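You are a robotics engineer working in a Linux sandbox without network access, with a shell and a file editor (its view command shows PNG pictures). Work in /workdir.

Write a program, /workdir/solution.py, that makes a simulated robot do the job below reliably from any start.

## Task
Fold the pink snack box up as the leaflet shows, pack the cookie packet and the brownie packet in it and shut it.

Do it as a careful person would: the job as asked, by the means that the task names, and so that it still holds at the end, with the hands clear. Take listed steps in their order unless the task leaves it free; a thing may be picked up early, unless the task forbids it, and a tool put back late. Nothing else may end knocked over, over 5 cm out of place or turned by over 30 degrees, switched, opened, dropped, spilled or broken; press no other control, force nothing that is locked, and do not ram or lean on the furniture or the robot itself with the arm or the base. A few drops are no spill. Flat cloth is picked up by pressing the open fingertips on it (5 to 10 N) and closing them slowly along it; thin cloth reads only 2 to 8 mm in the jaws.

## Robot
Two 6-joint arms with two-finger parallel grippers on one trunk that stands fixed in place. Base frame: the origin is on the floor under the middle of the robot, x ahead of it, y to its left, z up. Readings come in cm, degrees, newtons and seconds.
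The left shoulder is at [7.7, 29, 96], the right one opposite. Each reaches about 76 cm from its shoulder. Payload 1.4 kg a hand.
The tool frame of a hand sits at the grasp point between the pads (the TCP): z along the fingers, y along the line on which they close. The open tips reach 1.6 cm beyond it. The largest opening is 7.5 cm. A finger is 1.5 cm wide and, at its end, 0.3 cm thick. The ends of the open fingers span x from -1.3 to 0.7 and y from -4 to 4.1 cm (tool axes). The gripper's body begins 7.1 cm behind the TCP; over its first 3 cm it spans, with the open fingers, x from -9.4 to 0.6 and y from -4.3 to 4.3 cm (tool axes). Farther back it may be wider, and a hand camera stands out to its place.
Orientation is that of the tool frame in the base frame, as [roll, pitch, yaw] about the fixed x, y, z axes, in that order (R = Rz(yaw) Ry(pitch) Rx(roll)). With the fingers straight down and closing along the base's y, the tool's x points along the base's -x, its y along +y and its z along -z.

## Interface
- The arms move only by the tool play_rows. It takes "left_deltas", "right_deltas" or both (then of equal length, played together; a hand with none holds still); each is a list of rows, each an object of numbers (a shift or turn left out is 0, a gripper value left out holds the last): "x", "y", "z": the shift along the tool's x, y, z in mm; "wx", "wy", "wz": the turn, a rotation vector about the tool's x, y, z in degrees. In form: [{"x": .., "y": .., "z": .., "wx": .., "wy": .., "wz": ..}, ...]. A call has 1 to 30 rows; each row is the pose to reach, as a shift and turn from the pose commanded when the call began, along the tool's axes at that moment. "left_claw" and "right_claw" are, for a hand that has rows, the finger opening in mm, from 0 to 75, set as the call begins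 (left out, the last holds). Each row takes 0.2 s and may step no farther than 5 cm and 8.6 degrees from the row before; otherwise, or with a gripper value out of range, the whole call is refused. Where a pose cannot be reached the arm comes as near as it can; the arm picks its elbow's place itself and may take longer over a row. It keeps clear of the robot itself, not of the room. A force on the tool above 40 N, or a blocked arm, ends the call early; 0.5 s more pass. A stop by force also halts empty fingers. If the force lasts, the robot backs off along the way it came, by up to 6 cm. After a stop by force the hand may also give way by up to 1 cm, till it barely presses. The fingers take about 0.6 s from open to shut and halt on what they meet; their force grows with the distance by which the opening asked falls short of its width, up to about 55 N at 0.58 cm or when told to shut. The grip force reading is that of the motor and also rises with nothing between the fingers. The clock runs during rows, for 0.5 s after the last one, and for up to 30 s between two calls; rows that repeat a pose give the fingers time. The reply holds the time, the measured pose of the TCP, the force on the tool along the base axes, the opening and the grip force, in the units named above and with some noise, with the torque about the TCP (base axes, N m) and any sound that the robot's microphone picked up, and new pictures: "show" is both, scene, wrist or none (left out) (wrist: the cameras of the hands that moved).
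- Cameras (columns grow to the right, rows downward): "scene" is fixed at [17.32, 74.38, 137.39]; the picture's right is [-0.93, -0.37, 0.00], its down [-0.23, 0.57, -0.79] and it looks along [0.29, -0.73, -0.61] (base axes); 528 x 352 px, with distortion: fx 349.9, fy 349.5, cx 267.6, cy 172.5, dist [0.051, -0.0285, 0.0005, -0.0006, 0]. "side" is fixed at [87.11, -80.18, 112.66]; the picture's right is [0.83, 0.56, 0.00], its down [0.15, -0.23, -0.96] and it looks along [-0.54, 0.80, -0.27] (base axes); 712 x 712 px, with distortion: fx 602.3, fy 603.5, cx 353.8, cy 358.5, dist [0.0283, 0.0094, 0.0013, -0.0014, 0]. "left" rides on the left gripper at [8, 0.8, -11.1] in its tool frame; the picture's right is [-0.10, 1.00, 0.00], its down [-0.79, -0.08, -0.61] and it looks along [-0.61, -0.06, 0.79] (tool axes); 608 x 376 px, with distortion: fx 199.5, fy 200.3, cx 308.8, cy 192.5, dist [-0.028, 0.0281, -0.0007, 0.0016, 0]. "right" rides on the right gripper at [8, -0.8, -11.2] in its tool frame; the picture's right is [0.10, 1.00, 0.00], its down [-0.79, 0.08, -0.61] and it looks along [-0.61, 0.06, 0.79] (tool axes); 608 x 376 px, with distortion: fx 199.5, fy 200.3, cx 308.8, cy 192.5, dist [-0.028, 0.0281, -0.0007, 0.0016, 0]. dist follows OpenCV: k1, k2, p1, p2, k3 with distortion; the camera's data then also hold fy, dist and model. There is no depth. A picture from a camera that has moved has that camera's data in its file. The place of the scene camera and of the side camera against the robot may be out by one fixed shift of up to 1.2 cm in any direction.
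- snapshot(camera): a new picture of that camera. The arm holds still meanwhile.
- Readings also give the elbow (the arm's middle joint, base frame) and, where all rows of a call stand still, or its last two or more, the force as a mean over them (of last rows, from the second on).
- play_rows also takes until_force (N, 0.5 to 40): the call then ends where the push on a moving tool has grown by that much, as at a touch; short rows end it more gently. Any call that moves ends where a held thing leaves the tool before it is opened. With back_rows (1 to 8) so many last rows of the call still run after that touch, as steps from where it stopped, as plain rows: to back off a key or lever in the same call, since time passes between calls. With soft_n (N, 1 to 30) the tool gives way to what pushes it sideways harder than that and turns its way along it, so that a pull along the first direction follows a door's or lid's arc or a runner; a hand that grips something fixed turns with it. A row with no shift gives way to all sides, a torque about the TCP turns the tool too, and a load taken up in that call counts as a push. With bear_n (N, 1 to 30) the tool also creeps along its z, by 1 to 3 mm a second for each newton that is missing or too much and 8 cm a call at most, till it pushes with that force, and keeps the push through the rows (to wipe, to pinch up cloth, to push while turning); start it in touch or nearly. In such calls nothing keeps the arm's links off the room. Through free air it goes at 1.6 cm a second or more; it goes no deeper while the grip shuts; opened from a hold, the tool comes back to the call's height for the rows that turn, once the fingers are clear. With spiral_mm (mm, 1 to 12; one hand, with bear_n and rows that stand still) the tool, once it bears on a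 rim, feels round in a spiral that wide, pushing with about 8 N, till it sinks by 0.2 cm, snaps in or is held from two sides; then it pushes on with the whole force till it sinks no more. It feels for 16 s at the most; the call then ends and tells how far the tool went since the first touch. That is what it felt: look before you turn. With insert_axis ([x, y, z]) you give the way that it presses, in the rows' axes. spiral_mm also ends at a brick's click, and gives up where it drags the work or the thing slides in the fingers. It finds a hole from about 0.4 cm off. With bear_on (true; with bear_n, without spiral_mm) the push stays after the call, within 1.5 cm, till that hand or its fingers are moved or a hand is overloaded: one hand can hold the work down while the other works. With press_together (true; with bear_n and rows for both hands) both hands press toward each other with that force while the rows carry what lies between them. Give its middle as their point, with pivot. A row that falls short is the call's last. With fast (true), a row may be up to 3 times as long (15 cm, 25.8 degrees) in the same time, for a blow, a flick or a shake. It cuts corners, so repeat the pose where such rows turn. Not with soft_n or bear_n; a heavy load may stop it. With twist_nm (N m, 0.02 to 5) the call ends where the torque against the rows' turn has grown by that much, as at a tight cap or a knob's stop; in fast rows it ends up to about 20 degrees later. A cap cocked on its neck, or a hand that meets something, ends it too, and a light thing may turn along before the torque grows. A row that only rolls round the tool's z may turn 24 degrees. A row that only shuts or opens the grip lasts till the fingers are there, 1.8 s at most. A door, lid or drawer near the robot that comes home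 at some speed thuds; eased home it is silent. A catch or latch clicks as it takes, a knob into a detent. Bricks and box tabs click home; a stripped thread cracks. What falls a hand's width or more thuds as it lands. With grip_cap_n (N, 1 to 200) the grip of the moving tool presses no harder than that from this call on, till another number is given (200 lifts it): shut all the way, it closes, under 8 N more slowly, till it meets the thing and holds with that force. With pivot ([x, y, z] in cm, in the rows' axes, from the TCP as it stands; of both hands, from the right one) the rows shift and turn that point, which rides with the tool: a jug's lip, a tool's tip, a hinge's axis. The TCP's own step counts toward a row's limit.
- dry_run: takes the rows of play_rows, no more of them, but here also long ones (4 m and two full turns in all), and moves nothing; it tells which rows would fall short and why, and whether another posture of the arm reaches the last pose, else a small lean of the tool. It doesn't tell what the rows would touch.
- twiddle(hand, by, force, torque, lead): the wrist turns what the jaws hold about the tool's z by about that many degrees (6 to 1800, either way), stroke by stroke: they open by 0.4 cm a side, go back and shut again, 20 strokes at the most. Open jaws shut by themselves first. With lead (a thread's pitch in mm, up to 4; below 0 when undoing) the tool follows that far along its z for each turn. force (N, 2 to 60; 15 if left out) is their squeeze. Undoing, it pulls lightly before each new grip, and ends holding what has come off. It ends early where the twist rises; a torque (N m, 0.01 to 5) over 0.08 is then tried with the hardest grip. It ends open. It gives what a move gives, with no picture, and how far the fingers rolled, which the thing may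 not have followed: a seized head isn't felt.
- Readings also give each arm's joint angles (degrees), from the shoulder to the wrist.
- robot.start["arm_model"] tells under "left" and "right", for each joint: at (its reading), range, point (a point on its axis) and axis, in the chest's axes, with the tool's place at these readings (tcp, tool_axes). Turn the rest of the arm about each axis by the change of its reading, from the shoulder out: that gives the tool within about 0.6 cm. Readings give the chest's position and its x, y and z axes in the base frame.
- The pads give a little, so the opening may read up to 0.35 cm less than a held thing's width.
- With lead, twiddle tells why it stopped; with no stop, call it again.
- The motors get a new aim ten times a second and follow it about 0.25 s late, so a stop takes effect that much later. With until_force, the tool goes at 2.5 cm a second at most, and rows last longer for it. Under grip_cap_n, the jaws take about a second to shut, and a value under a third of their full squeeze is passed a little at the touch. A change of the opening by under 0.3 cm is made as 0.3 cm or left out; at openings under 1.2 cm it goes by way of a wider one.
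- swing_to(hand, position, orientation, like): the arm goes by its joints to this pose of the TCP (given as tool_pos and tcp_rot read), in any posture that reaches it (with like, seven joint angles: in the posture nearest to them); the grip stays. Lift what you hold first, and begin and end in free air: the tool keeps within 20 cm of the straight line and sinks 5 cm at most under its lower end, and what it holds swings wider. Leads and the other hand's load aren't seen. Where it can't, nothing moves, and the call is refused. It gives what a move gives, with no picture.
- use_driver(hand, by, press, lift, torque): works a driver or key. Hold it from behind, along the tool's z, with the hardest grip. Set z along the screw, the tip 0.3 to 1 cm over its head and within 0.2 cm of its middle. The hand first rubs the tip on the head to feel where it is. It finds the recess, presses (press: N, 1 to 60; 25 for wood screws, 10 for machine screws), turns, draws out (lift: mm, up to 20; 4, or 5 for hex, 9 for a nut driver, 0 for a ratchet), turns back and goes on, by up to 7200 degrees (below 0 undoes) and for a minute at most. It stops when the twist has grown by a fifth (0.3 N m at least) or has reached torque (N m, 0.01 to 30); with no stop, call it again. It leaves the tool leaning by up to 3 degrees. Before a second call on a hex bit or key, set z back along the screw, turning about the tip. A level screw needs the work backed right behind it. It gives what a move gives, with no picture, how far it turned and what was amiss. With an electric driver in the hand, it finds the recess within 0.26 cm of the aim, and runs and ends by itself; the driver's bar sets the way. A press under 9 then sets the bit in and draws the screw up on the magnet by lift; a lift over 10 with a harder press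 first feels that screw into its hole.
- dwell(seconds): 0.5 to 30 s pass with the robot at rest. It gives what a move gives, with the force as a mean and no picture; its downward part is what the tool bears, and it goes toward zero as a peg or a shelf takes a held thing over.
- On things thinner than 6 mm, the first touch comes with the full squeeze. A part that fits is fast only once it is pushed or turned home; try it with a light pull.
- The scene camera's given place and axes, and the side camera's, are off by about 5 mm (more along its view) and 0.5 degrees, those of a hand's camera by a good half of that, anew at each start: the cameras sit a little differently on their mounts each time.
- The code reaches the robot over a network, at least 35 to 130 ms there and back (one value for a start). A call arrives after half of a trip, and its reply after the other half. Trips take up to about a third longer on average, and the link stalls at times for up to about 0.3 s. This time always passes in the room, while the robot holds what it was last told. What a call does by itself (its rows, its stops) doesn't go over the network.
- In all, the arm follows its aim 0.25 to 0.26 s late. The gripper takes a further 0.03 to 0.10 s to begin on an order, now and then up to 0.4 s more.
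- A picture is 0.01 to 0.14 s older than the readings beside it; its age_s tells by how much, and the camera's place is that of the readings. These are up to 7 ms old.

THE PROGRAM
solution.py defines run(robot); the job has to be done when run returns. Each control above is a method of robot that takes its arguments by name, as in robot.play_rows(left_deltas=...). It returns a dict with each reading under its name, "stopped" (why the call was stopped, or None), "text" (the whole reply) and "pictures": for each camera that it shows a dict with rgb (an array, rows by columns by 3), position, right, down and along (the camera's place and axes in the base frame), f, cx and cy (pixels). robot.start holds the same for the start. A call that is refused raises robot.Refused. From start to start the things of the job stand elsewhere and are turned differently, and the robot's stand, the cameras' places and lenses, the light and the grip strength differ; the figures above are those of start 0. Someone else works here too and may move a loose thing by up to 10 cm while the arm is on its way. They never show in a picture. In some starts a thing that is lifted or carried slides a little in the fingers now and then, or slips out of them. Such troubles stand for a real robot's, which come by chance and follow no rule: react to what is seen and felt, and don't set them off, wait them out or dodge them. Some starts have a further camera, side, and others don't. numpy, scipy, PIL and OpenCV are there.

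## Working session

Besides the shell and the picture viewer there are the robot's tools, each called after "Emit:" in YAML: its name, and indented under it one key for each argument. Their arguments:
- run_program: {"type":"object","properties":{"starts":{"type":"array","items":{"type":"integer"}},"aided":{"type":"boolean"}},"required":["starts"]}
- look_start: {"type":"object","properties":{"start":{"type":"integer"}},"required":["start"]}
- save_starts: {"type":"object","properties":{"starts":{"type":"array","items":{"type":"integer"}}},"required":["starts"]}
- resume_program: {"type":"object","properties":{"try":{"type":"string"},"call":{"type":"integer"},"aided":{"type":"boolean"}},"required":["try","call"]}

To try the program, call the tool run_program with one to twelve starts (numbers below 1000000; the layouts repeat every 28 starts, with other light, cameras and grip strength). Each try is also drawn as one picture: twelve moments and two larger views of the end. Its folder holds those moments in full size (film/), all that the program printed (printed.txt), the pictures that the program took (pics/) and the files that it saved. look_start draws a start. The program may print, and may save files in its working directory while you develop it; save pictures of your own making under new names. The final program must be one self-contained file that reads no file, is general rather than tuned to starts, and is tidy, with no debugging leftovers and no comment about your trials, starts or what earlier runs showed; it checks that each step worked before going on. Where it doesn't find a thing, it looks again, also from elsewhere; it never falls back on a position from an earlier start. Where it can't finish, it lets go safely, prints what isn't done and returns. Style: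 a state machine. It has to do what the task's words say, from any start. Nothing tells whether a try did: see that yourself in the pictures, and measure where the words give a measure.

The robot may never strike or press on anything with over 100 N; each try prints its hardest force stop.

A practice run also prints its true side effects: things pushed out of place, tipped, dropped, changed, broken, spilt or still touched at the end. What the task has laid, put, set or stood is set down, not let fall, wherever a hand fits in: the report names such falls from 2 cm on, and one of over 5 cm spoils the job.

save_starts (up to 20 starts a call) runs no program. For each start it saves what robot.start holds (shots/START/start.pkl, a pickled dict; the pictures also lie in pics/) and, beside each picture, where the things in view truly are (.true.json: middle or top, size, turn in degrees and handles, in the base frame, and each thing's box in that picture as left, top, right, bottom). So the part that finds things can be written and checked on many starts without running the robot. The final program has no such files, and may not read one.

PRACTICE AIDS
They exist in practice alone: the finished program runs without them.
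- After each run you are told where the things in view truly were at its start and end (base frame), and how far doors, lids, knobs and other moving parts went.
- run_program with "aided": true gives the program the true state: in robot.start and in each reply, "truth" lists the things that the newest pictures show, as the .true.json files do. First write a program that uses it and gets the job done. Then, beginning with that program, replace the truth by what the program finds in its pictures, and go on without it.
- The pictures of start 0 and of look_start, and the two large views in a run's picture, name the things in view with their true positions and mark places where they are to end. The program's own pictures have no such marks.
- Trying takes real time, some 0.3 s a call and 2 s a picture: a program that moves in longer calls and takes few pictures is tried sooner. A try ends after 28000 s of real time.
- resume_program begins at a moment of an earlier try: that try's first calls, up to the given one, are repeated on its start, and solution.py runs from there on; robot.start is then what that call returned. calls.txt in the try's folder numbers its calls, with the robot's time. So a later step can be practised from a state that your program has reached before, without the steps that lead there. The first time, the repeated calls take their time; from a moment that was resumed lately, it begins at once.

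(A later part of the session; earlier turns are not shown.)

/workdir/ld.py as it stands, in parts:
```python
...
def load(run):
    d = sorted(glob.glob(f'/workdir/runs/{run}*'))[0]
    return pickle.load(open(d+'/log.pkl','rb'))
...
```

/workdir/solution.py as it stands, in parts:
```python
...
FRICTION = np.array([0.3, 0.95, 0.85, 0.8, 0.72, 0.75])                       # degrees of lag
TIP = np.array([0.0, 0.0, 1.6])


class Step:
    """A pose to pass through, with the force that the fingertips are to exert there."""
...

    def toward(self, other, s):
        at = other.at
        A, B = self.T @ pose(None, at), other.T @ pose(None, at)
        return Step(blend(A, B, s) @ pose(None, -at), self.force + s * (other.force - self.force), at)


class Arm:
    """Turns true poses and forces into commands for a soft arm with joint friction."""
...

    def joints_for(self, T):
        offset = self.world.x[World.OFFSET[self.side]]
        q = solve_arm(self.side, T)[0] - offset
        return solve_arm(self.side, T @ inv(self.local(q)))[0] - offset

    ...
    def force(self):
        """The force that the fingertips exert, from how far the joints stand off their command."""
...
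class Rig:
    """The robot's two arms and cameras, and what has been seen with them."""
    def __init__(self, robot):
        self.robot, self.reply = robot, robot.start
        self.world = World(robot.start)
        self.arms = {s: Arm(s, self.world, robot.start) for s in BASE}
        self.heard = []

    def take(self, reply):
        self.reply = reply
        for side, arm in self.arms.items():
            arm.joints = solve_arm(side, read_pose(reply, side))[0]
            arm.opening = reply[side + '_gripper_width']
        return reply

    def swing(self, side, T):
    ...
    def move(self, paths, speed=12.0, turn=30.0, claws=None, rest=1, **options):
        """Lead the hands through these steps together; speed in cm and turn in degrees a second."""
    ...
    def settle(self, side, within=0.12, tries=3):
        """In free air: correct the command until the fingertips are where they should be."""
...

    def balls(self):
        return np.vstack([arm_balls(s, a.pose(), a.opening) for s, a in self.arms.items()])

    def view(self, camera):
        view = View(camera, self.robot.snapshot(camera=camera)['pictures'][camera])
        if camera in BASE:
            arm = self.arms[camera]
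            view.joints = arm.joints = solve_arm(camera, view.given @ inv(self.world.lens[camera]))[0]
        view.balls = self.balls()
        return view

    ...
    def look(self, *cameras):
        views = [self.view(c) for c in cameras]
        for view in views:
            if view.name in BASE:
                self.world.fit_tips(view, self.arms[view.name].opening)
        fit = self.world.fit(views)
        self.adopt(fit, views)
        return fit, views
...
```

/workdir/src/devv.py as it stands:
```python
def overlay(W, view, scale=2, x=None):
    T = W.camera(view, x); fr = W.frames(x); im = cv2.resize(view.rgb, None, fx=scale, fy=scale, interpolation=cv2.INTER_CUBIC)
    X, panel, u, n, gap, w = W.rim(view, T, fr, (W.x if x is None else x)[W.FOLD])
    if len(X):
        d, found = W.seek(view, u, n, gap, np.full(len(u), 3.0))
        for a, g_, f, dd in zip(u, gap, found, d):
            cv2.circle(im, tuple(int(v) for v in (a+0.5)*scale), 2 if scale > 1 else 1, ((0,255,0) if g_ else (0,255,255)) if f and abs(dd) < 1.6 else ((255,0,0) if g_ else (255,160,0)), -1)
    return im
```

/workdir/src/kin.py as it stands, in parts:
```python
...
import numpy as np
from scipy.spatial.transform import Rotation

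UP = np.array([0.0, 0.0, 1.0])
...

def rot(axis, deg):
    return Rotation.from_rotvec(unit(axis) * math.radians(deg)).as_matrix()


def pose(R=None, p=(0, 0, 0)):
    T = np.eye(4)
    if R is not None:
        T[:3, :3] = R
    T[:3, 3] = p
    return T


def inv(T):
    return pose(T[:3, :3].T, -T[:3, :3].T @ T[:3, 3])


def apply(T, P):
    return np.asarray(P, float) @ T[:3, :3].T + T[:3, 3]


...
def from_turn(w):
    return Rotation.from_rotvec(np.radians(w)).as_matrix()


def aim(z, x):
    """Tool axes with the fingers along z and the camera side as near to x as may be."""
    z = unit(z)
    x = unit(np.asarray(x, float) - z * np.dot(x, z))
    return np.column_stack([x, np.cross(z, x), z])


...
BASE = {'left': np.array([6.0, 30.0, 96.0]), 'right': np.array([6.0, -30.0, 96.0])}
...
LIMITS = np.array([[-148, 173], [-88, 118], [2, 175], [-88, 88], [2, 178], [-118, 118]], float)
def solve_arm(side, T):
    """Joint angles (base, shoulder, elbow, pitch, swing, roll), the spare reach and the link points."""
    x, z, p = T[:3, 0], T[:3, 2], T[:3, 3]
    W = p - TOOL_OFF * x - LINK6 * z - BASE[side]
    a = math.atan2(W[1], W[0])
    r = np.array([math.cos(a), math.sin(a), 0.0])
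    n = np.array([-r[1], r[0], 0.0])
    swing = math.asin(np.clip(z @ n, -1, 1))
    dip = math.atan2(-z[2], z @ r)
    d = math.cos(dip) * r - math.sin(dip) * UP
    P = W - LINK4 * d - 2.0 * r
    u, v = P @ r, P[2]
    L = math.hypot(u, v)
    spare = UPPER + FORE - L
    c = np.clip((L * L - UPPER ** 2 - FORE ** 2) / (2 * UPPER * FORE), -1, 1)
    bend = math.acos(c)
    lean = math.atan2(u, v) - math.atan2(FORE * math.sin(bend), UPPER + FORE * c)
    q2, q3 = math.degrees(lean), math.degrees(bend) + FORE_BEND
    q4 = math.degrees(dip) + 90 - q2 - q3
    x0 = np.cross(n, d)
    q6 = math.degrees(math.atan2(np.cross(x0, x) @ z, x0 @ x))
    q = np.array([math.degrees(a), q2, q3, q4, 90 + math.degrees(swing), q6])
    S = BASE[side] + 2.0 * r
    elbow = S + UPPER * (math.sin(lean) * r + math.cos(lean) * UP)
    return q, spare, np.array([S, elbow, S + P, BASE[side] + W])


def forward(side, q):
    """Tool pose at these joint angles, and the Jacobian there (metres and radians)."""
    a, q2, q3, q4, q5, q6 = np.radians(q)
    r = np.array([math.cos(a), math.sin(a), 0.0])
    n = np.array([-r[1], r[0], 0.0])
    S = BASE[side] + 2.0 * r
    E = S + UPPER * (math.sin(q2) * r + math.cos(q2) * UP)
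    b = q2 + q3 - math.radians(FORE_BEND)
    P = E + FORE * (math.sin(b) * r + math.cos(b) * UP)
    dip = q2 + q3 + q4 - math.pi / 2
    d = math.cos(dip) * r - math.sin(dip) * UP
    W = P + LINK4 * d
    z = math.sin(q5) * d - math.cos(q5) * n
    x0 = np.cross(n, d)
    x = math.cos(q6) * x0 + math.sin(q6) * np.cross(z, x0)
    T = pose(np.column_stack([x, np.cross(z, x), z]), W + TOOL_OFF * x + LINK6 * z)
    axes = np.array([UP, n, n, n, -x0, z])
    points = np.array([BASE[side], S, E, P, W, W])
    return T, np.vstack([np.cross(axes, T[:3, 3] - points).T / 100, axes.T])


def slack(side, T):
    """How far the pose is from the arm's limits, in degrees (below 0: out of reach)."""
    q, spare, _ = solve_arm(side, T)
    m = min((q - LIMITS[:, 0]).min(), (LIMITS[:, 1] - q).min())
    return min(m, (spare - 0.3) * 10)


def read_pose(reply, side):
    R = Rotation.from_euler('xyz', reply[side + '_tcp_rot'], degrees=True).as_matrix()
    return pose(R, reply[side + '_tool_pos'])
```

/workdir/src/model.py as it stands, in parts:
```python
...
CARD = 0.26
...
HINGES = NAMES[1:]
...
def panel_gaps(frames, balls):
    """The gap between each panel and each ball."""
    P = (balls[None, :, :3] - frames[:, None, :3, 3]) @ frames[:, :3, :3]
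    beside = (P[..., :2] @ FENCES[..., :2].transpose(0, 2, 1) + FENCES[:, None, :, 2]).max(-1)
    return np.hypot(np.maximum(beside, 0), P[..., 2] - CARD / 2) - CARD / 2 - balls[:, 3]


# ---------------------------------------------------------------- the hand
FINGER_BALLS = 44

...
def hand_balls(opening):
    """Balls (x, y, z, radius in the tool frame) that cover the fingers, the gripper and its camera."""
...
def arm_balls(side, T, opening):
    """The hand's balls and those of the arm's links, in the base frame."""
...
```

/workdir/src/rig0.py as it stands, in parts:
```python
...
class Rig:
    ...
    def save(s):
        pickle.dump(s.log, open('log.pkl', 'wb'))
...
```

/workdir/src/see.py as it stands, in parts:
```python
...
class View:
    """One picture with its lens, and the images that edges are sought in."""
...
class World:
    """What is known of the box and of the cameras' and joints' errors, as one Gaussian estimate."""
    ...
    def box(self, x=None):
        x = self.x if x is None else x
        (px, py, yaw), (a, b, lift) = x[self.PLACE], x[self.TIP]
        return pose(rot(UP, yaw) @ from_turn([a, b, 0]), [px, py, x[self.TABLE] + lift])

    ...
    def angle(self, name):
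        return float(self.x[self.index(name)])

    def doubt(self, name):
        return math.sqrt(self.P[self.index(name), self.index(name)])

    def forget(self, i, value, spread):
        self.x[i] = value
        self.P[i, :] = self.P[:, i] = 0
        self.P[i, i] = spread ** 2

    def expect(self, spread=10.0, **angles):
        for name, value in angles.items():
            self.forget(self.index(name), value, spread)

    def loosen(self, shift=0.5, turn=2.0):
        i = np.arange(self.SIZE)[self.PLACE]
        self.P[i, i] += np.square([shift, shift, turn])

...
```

```bash
cd /workdir && sed -i 's/^FINGER_BALLS = 44/FINGER_BALLS = 48/' src/model.py && python3 - <<'E'
s=open('src/kin.py').read()
s=s.replace('''def rot(axis, deg):''','''def cos(deg):
    return math.cos(math.radians(deg))


def sin(deg):
    return math.sin(math.radians(deg))


def cross(a, b):
    return np.array([a[1] * b[2] - a[2] * b[1], a[2] * b[0] - a[0] * b[2], a[0] * b[1] - a[1] * b[0]])


def rot(axis, deg):''')
s=s.replace("np.column_stack([x, np.cross(z, x), z])","np.column_stack([x, cross(z, x), z])").replace("x0 = np.cross(n, d)","x0 = cross(n, d)").replace("np.cross(x0, x) @ z","cross(x0, x) @ z").replace("np.cross(z, x0)","cross(z, x0)")
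open('src/kin.py','w').write(s)
s=open('src/arm.py').read()
s=s.replace('''        self.heard = []
''','''        self.things = np.zeros((0, 4))
''')
s=s.replace('''    def balls(self):
''','''    def touch(self, side, step, way=-UP):
        """Go to this step and on along the way until the fingertips stop. Gives how far past it they got."""
        arm, reached = self.arms[side], []
        for depth in np.arange(0.45, 2.5, 0.45):
            self.move({side: step.moved(way * depth)}, speed=2.5)
            reached.append((apply(arm.pose(), step.at) - apply(step.T, step.at)) @ way)
            if len(reached) > 1 and reached[-1] - reached[-2] < 0.2:
                break
        arm.goal = step.moved(way * reached[-1])
        arm.wanted = arm.joints_for(arm.goal.T)
        return reached[-1]

    def gaps(self, side, T, opening, frames, other=None):
        """For each ball of the arm at this pose, the gap to the card, the furniture and the other arm."""
        balls = arm_balls(side, T, opening)
        if other is None:
            other = self.arms[OTHER[side]].balls()
        other = np.vstack([other, self.things])
        P, r = balls[:, :3], balls[:, 3]
        shelf = np.hypot(np.maximum(P[:, 0] - SHELF_X, 0), np.maximum(np.abs(P[:, 2] - SHELF_Z) - 3.3, 0))
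        shelf[-3:] = np.inf
        near = (cdist(P, other[:, :3]) - other[:, 3]).min(1) - 0.5
        fixed = np.minimum(np.minimum(P[:, 2] - self.world.x[World.TABLE], shelf), near) - r
        return np.minimum(fixed, panel_gaps(frames, balls).min(0))

    def trouble(self, side, T, opening, frames, other=None):
        """How near this pose comes to a collision or to the arm's limits; 0 where there is room."""
        lack = np.maximum(ROOM - self.gaps(side, T, opening, frames, other), 0)
        return float((lack ** 2).max() + 0.05 * (lack ** 2).sum() + (max(9 - slack(side, T), 0) / 6) ** 2)

    def route(self, side, T, opening):
        """Joint angles on a short way to this pose that keeps clear of everything."""
        arm, frames = self.arms[side], self.world.frames()
        other = self.arms[OTHER[side]].balls()
        a, b = solve_arm(side, arm.goal.T)[0], solve_arm(side, T)[0]
        gaps = lambda q: self.gaps(side, forward(side, q)[0], opening, frames, other)
        ends = gaps(a), gaps(b)

        def lack(q):
            need = np.minimum(ends[0] + 0.06 * np.abs(q - a).max(), ends[1] + 0.06 * np.abs(q - b).max())
            return (np.minimum(need, 2.2) - 0.2 - gaps(q)).max()

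        def dense(path):
            return [p + (q - p) * s for p, q in zip(path, path[1:])
                    for s in np.linspace(0, 1, int(np.abs((q - p) * SWEEP).max() / 2.5) + 2)[1:]]

        random, paths = np.random.default_rng(0), [[a, b]]
        for k in range(500):
            size = random.uniform(0.2, 1.5)
            shift = size * (random.normal(0, 1, 6) * (9, 6, 8, 14, 14, 10) - (0, 12, 0, 0, 0, 0))
            shares = [random.random()] if k % 2 else [0.3 * random.random(), 1 - 0.3 * random.random()]
            vias = [a + s * (b - a) + shift + size * random.normal(0, 4, 6) for s in shares]
            paths.append([a, *np.clip(vias, LIMITS[:, 0] + 3, LIMITS[:, 1] - 3), b])
        paths.sort(key=lambda path: np.linalg.norm(np.diff(path, axis=0) * SWEEP, axis=1).sum())
        best, least = paths[0], np.inf
        for path in paths:
            points, worst = path[1:-1] + list(random.permutation(dense(path))), 0.0
            for q in points:
                worst = max(worst, lack(q))
                if worst >= least:
                    break
            else:
                best, least = path, worst
                if least <= 0:
                    break
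        if least > 0: print('route', side, 'lack', round(least, 2))  #D
        return dense(best)

    def travel(self, side, goal, opening=None):
        """Bring the hand to this step through free air."""
        goal = goal if isinstance(goal, Step) else Step(goal)
        width = max(opening or 0, self.arms[side].opening)
        path = [Step(forward(side, q)[0], at=goal.at) for q in self.route(side, goal.T, width)[:-1]]
        return self.move({side: path + [goal]}, speed=18, turn=40, claws=None if opening is None else {side: opening})

    def balls(self):
''')
s=s.replace("return np.vstack([arm_balls(s, a.pose(), a.opening) for s, a in self.arms.items()])","return np.vstack([arm.balls() for arm in self.arms.values()])")
s=s.replace('''    def joints_for(self, T):''','''    def balls(self):
        return arm_balls(self.side, self.pose(), self.opening)

    def joints_for(self, T):''')
s=s.replace('''    def toward(self, other, s):''','''    def moved(self, shift):
        return Step(pose(None, shift) @ self.T, self.force, self.at)

    def back(self, distance):
        return Step(self.T @ pose(None, (0, 0, -distance)), at=self.at)

    def pushing(self, force):
        return Step(self.T, force, self.at)

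    def toward(self, other, s):''')
s=s.replace('''TIP = np.array([0.0, 0.0, 1.6])
''','''SWEEP = np.array([1.0, 1.0, 0.8, 0.5, 0.4, 0.25])                             # how far each joint carries the hand
TIP = np.array([0.0, 0.0, 1.6])
OTHER = {'left': 'right', 'right': 'left'}
SHELF_X, SHELF_Z = 14.0, 86.2
ROOM = np.r_[np.clip(0.16 * (1.2 - hand_balls(0.0)[:, 2]), 0, 1.8), [2.0] * 15]
''')
open('src/arm.py','w').write(s)
s=open('src/kin.py').read()
s=s.replace("from scipy.spatial.transform","from scipy.spatial.distance import cdist\nfrom scipy.spatial.transform")
open('src/kin.py','w').write(s)
E
cat > src/dev.py <<'E'
import pickle, os, builtins, glob, json
from PIL import Image
np.set_printoptions(precision=2, suppress=True, linewidth=160)
REAL = 'runs' in os.getcwd()
_out = open('out.txt', 'w') if REAL else None
def print(*a, **k):
    builtins.print(*a, file=_out, flush=True)
TRUE = {'front wall':'front','back wall':'back','right front ear':'ear_fR','left front ear':'ear_fL','right back ear':'ear_bR','left back ear':'ear_bL','right outer wall':'outerR','left outer wall':'outerL','right wall top':'topR','left wall top':'topL','right inner wall':'innerR','left inner wall':'innerL','lid':'lid','right lid wing':'wingR','left lid wing':'wingL','tuck flap':'tuck'}
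def truth_of(rep):
    out = {}
    for t in rep.get('truth') or []:
        n = t['name']
        out['box' if n == 'pink snack box' else TRUE.get(n[15:], n)] = t
    return out
SHORT = lambda k: k.replace('ear_', 'e').replace('outer', 'o').replace('inner', 'i').replace('top', 't').replace('wing', 'w').replace('front', 'F').replace('back', 'B')
_last = {}
def tline(rep, full=False):
    t = truth_of(rep); b = t.get('box'); now = {SHORT(k): round(t[k]['now']) for k in HINGES if k in t}
    if b: now['box'] = f"{b['centre'][0]},{b['centre'][1]},{b['yaw']:.0f}" + (f",t{b['tilt']},z{b['centre'][2]}" if b['tilt'] else '')
    out = ' '.join(f'{k}={v}' for k, v in now.items() if (v != 0 if full else v != _last.get(k, 0)))
    _last.update(now); return out
class Spy:
    def __init__(s, robot): s.robot = robot; s.start = robot.start; s.log = [dict(robot.start, call='start', n=0)]; s.n = 0; s.rig = None
    def __getattr__(s, name):
        if name.startswith('__'): raise AttributeError(name)
        def f(**k):
            r = getattr(s.robot, name)(**k); s.n += 1
            e = dict(r, call=name, n=s.n, wall=time.time())
            if s.rig:
                e['cmd'] = {h: a.command.copy() for h, a in s.rig.arms.items()}; e['x'] = s.rig.world.x.copy(); e['P'] = s.rig.world.P.astype('f4') if name == 'snapshot' else None
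                if name == 'snapshot': e['balls'] = s.rig.balls()
            s.log.append(e)
            if r.get('stopped'): print(s.n, 'STOP', r['stopped'])
            for l in r['text'].split('\n'):
                if ('sound' in l or 'heard' in l or 'click' in l or 'thud' in l or 'short' in l) : print(s.n, '  >>', l[:150])
            return r
        return f
def brief(g, h, tag='', at=None):
    if not REAL: return
    a = g.arms[h]; B = g.world.box(); at = a.goal.at if at is None else at; f = lambda v, n: ','.join(f'{x:.{n}f}' for x in v)
    print(g.robot.n, tag, h[0], f(apply(inv(B) @ a.pose(), at), 1), 'F', f(B[:3, :3].T @ a.force(), 0), 'w', round(a.opening, 2), tline(g.reply))
def use_truth(g, spread=2.0):
    for k, t in truth_of(g.reply).items():
        if k in HINGES: g.world.expect(spread if abs(t['now']) > 0.5 else 0.3, **{k: t['now']})
def report(g, fit, views, tag=''):
    if not REAL: return
    W = g.world; t = truth_of(g.robot.log[-1]); b = t.get('box')
    for v in views: Image.fromarray(overlay(W, v, 1)).save(f'o{g.robot.n:03d}_{v.name}.jpg', quality=90)
    err = ' '.join(f"{SHORT(k)}={W.angle(k):.0f}" + (f"/{t[k]['now']:.0f}" if k in t else '') for k in HINGES if W.doubt(k) > 0.4 and (abs(W.angle(k) - t[k]['now']) > 2.5 if k in t else abs(W.angle(k)) > 3))
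    x = W.x[W.PLACE]
    print(g.robot.n, 'look', tag, '+'.join(v.name[0] for v in views), f"{fit['share']:.2f} n{fit['seen'].sum():.0f}", (f"d {x[0]-b['centre'][0]:.1f},{x[1]-b['centre'][1]:.1f},{(x[2]-b['yaw']+180)%360-180:.1f}" if b else f'{x}'), err)
def shot(g, *cams, tag=''):
    fit, views = g.look(*cams); report(g, fit, views, tag); return fit
def down(p, yaw=0, tilt=0, head=None):
    R = rot(UP, yaw) @ np.diag([-1.0, 1, -1]); a = math.radians(yaw if head is None else head)
    return pose(rot([math.sin(a), -math.cos(a), 0], tilt) @ R, p)
def dev_begin(g):
    W = g.world; b = truth_of(g.reply)['box']
    for i, v in zip(range(37, 40), (*b['centre'][:2], b['yaw'])): W.forget(i, v, 0.4)
    for h in BASE: g.swing(h, g.arms[h].pose())
    c = np.array(b['centre'])
    for h, sg in (('right', -1), ('left', 1)):
        hd = math.degrees(math.atan2(c[1]-sg*30, c[0]-6)); dist = math.hypot(c[1]-sg*30, c[0]-6); t0 = np.clip((dist-38)*2, 8, 45)
        if h == 'right': g.move({'left': down((28, 46, 97))}, speed=20)
        for k, (yaw, z, w) in enumerate(((0, 12, 7.5), (55, 9, 0), (-55, 9, 7.5))):
            T = down(c + (0, 0, z), hd+yaw, t0, hd); T[:3, 3] += -T[:3, 0]*[3, 3, 0]
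            while slack(h, T) < 5: T[:2, 3] -= (cos(hd), sin(hd))
            g.move({h: T}, speed=20, turn=40, claws={h: w}); g.look(h)
        if h == 'right': g.move({'right': down((30, -22, 95), 30, 10)}, speed=20, turn=40)
def start_no():
    return int(re.findall(r'start(\d+)', os.getcwd())[-1]) if REAL else int(os.environ.get('ST', 21))
import re
VAR = lambda: start_no() // 28
def key_of(rep): return f"{start_no()}_{rep['time']:.1f}_{rep['left_tool_pos'][0]:.1f}_{rep['right_tool_pos'][1]:.1f}"
def run(robot):
    s = Spy(robot); job = Job(s); state = 'begin'
    if REAL and robot.start['time'] > 1:
        found = []
        for f in glob.glob(f'/workdir/runs/*start{start_no()}*/ck_*.key'):
            k = json.load(open(f)); found.append((abs(k['time'] - robot.start['time']) + sum(np.abs(np.subtract(k[n], robot.start[n])).sum() for n in ('left_tool_pos', 'right_tool_pos')), f))
        d, f = min(found); print('resume', f, round(d, 2))
        state, s.n, job = pickle.load(open(f[:-4] + '.pkl', 'rb')); job = thaw(job); job.rig.robot = s; job.rig.take(robot.start)
        state = RESUME_AS or state
    s.rig = g = job.rig
    try:
        count = 0
        while state and state != STOP_AT and count < 60:
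            state = getattr(job, state)(); count += 1
            last = s.log[-1]; print(f"== {s.n} t{last['time']:.0f} ->", state, tline(last, True) if REAL else '')
            if REAL:
                g.robot = None; reply, g.reply = g.reply, None
                pickle.dump((state, s.n, freeze(job)), open(f'ck_{s.n:03d}_{state}.pkl', 'wb')); g.robot, g.reply = s, reply
                json.dump({'time': last['time'], **{n: list(map(float, last[n])) for n in ('left_tool_pos', 'right_tool_pos')}}, open(f'ck_{s.n:03d}_{state}.key', 'w'))
    except Exception:
        import traceback; print(traceback.format_exc())
    finally:
        if REAL: pickle.dump(s.log, open('log.pkl', 'wb'))
def freeze(o, memo=None):
    memo = {} if memo is None else memo
    if type(o).__name__ in ('Job', 'Rig', 'Arm', 'World', 'Step'):
        if id(o) not in memo:
            memo[id(o)] = d = {'__class': type(o).__name__}; d.update({k: freeze(v, memo) for k, v in o.__dict__.items()})
        return memo[id(o)]
    return {k: freeze(v, memo) for k, v in o.items()} if isinstance(o, dict) else o
def thaw(d, memo=None):
    memo = {} if memo is None else memo
    if isinstance(d, dict) and '__class' in d:
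        if id(d) not in memo:
            memo[id(d)] = o = object.__new__(globals()[d['__class']]); o.__dict__.update({k: thaw(v, memo) for k, v in d.items() if k != '__class'})
        return memo[id(d)]
    return {k: thaw(v, memo) for k, v in d.items()} if isinstance(d, dict) else d
STOP_AT = RESUME_AS = None
E
cat > mk.sh <<'E'
#!/bin/bash
# mk.sh [STOP_AT [RESUME_AS]] ; extra experiment file in $X
cat src/kin.py src/model.py src/see.py src/arm.py src/job.py src/devv.py src/dev.py $X > solution.py
[ -n "$1" ] && echo "STOP_AT = '$1'" >> solution.py
[ -n "$2" ] && echo "RESUME_AS = '$2'" >> solution.py
python3 -m py_compile solution.py
E
cat > src/job.py <<'E'


# ---------------------------------------------------------------- the job
class Job:
    def __init__(self, robot):
        self.rig = Rig(robot)
        self.world = self.rig.world

    def step(self, point, R, at=TIP, force=(0, 0, 0)):
        """The step that puts this point of the tool on a point of the box's frame, with these axes in that frame."""
        B = self.world.box()
        R = B[:3, :3] @ R
        return Step(pose(R, apply(B, point) - R @ at), B[:3, :3] @ force, at)

    def begin(self):
        dev_begin(self.rig)
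        return 'scoop'

    def scoop(self):
        g, var = self.rig, VAR()
        side, s, y = 'left', -1, -8.3
        R0 = aim(-UP, (0, -1, 0))
        k = np.sign(R0[0, 1] * s)

        def at(tilt, w, x, z, press, share=1.0):
            R = rot((0, -s, 0), tilt) @ R0
            inner = np.array([0, -k * (w / 2 + 0.15), 1.6])
            step = self.step((s * x, y, z), R, inner, (0, 0, -press))
            step.at = inner * (1, 2 * share - 1, 1)
            return step

        x = 6.9
        g.travel(side, at(-2, 7.5, x, 3, 0), 7.5)
        shot(g, side)
        g.move({side: at(-2, 7.5, x, 1, 0)}, speed=4)
        g.settle(side)
        z = CARD - g.touch(side, at(-2, 7.5, x, CARD, 0, 0.5))
        brief(g, side, 'touch')
        press = (12, 12, 12, 9, 14, 9)[var]
        g.move({side: at(-2, 7.5, x, z, press, 0.65)})
        brief(g, side, 'press')
        if var in (0, 3):
            w = 7.5
            for tilt, dw in ((-2, 0.7), (6, 0.3), (16, 0.3), (28, 0.3), (40, 0.2), (50, 0)):
                w -= dw
                x = min(7.9, 14.2 - w - 0.15 - 5.7 * (1 - cos(tilt)) * 0.2)
                g.move({side: at(tilt, w, x, z, press, 0.7 if tilt < 0 else 1)}, turn=20, claws={side: w})
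                brief(g, side, f'tilt {tilt} grip {g.reply[side + "_grip_force"]}')
        else:
            cap = {1: 4, 2: 6, 4: 7.5, 5: 3}[var]
            g.move({side: at(-2, 7.15, x, z, press, 0.8)}, claws={side: 7.2})
            g.move({side: at(-2, 7.15, x, z, press, 0.8)}, claws={side: 0}, grip_cap_n=cap, rest=3)
            brief(g, side, f'cap grip {g.reply[side + "_grip_force"]}')
            for tilt in (6, 16, 28, 40, 50):
                g.move({side: at(tilt, g.arms[side].opening, x, z, press)}, turn=20)
                brief(g, side, f'tilt {tilt} grip {g.reply[side + "_grip_force"]}')
        use_truth(g); self.world.loosen(); shot(g, side)
        g.move({side: g.arms[side].goal}, claws={side: 7.5}, grip_cap_n=200)
        g.move({side: g.arms[side].goal.pushing((0, 0, 0))})
        g.move({side: g.arms[side].goal.moved(4 * UP)})
        brief(g, side, 'off')
        use_truth(g); self.world.loosen(); shot(g, side)
E
cat > fake.py <<'E'
# kinematic stand-in: checks that a program runs and that its poses are reachable
import pickle, sys, json, numpy as np, os
os.environ.setdefault('ST', sys.argv[1])
import solution as S
from scipy.spatial.transform import Rotation
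class Fake:
    def __init__(s,st):
        s.start=pickle.load(open(f'shots/{st}/start.pkl','rb'))
        s.start['truth']=json.load(open(f'shots/{st}/pics/000_scene.true.json'))['things']
        s.r=dict(s.start); s.T={h:S.read_pose(s.r,h) for h in S.BASE}; s.t=0; s.n=0
        s.lens={h:S.inv(s.T[h])@S.View(h,s.r['pictures'][h]).given for h in S.BASE}
    def rep(s):
        for h,T in s.T.items(): s.r[h+'_tool_pos']=T[:3,3].tolist(); s.r[h+'_tcp_rot']=Rotation.from_matrix(T[:3,:3]).as_euler('xyz',degrees=True).tolist()
        s.r['time']=s.t; s.n+=1; return dict(s.r)
    def play_rows(s,**k):
        P={}
        for h in S.BASE:
            if h+'_deltas' in k:
                P[h]=[s.T[h]@S.pose(S.from_turn([r['wx'],r['wy'],r['wz']]),np.array([r['x'],r['y'],r['z']])/10) for r in k[h+'_deltas']]
                w=min(P[h],key=lambda T:S.slack(h,T))
                if S.slack(h,w)<2: print('call',s.n+1,h,'slack',round(S.slack(h,w),1),S.solve_arm(h,w)[0].round())
                s.T[h]=P[h][-1]; n=len(P[h])
            if h+'_claw' in k: s.r[h+'_gripper_width']=max(k[h+'_claw']/10, 0.2)
        g=99;lo=99;sh=99
        for i in range(n):
            a,b=(S.arm_balls(h,P[h][i] if h in P else s.T[h],s.r[h+'_gripper_width']) for h in S.BASE)
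            g=min(g,(np.linalg.norm(a[:,None,:3]-b[None,:,:3],axis=-1)-a[:,3:]-b[:,3]).min())
            c=np.vstack([a[48:-8],b[48:-8]]); lo=min(lo,(c[:,2]-c[:,3]-76).min())
            sh=min(sh,(np.hypot(np.maximum(c[:,0]-14,0),np.maximum(c[:,2]-89.5,0))-c[:,3]).min())
        if g<1 or lo<0.5 or sh<1.5: print('call',s.n+1,'arms gap %.1f table %.1f shelf %.1f'%(g,lo,sh))
        s.t+=0.2*n+0.6; return s.rep()
    def swing_to(s,hand,position,orientation):
        s.T[hand]=S.pose(Rotation.from_euler('xyz',orientation,degrees=True).as_matrix(),position); return s.rep()
    def snapshot(s,camera):
        p=dict(s.start['pictures'][camera]); p['rgb']=p['rgb']*0; s.t+=0.2
        if camera in S.BASE:
            C=s.T[camera]@s.lens[camera]; p.update(position=C[:3,3],right=C[:3,0],down=C[:3,1],along=C[:3,2])
        return dict(s.rep(),pictures={camera:p})
    def dwell(s,seconds): s.t+=seconds; return s.rep()
S.Arm.strain=lambda *a:0
S.Arm.lag=lambda *a:np.zeros(6)
def touch(self,side,step,way=None): self.move({side:step}); return 0.0
S.Rig.touch=touch
S.Rig.look=lambda g,*c,**k:({'share':1.0,'seen':np.full(17,30.),'agreed':np.full(17,30.)},[g.view(x) for x in c])
f=Fake(int(sys.argv[1])%28); S.run(f); print('time',round(f.t),'calls',f.n)
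E
./mk.sh && for v in 25 53; do python3 fake.py $v; done
```

```text
== 16 t25 -> scoop 
== 32 t44 -> None 
time 44 calls 32
== 16 t25 -> scoop 
== 33 t46 -> None 
time 46 calls 33
```

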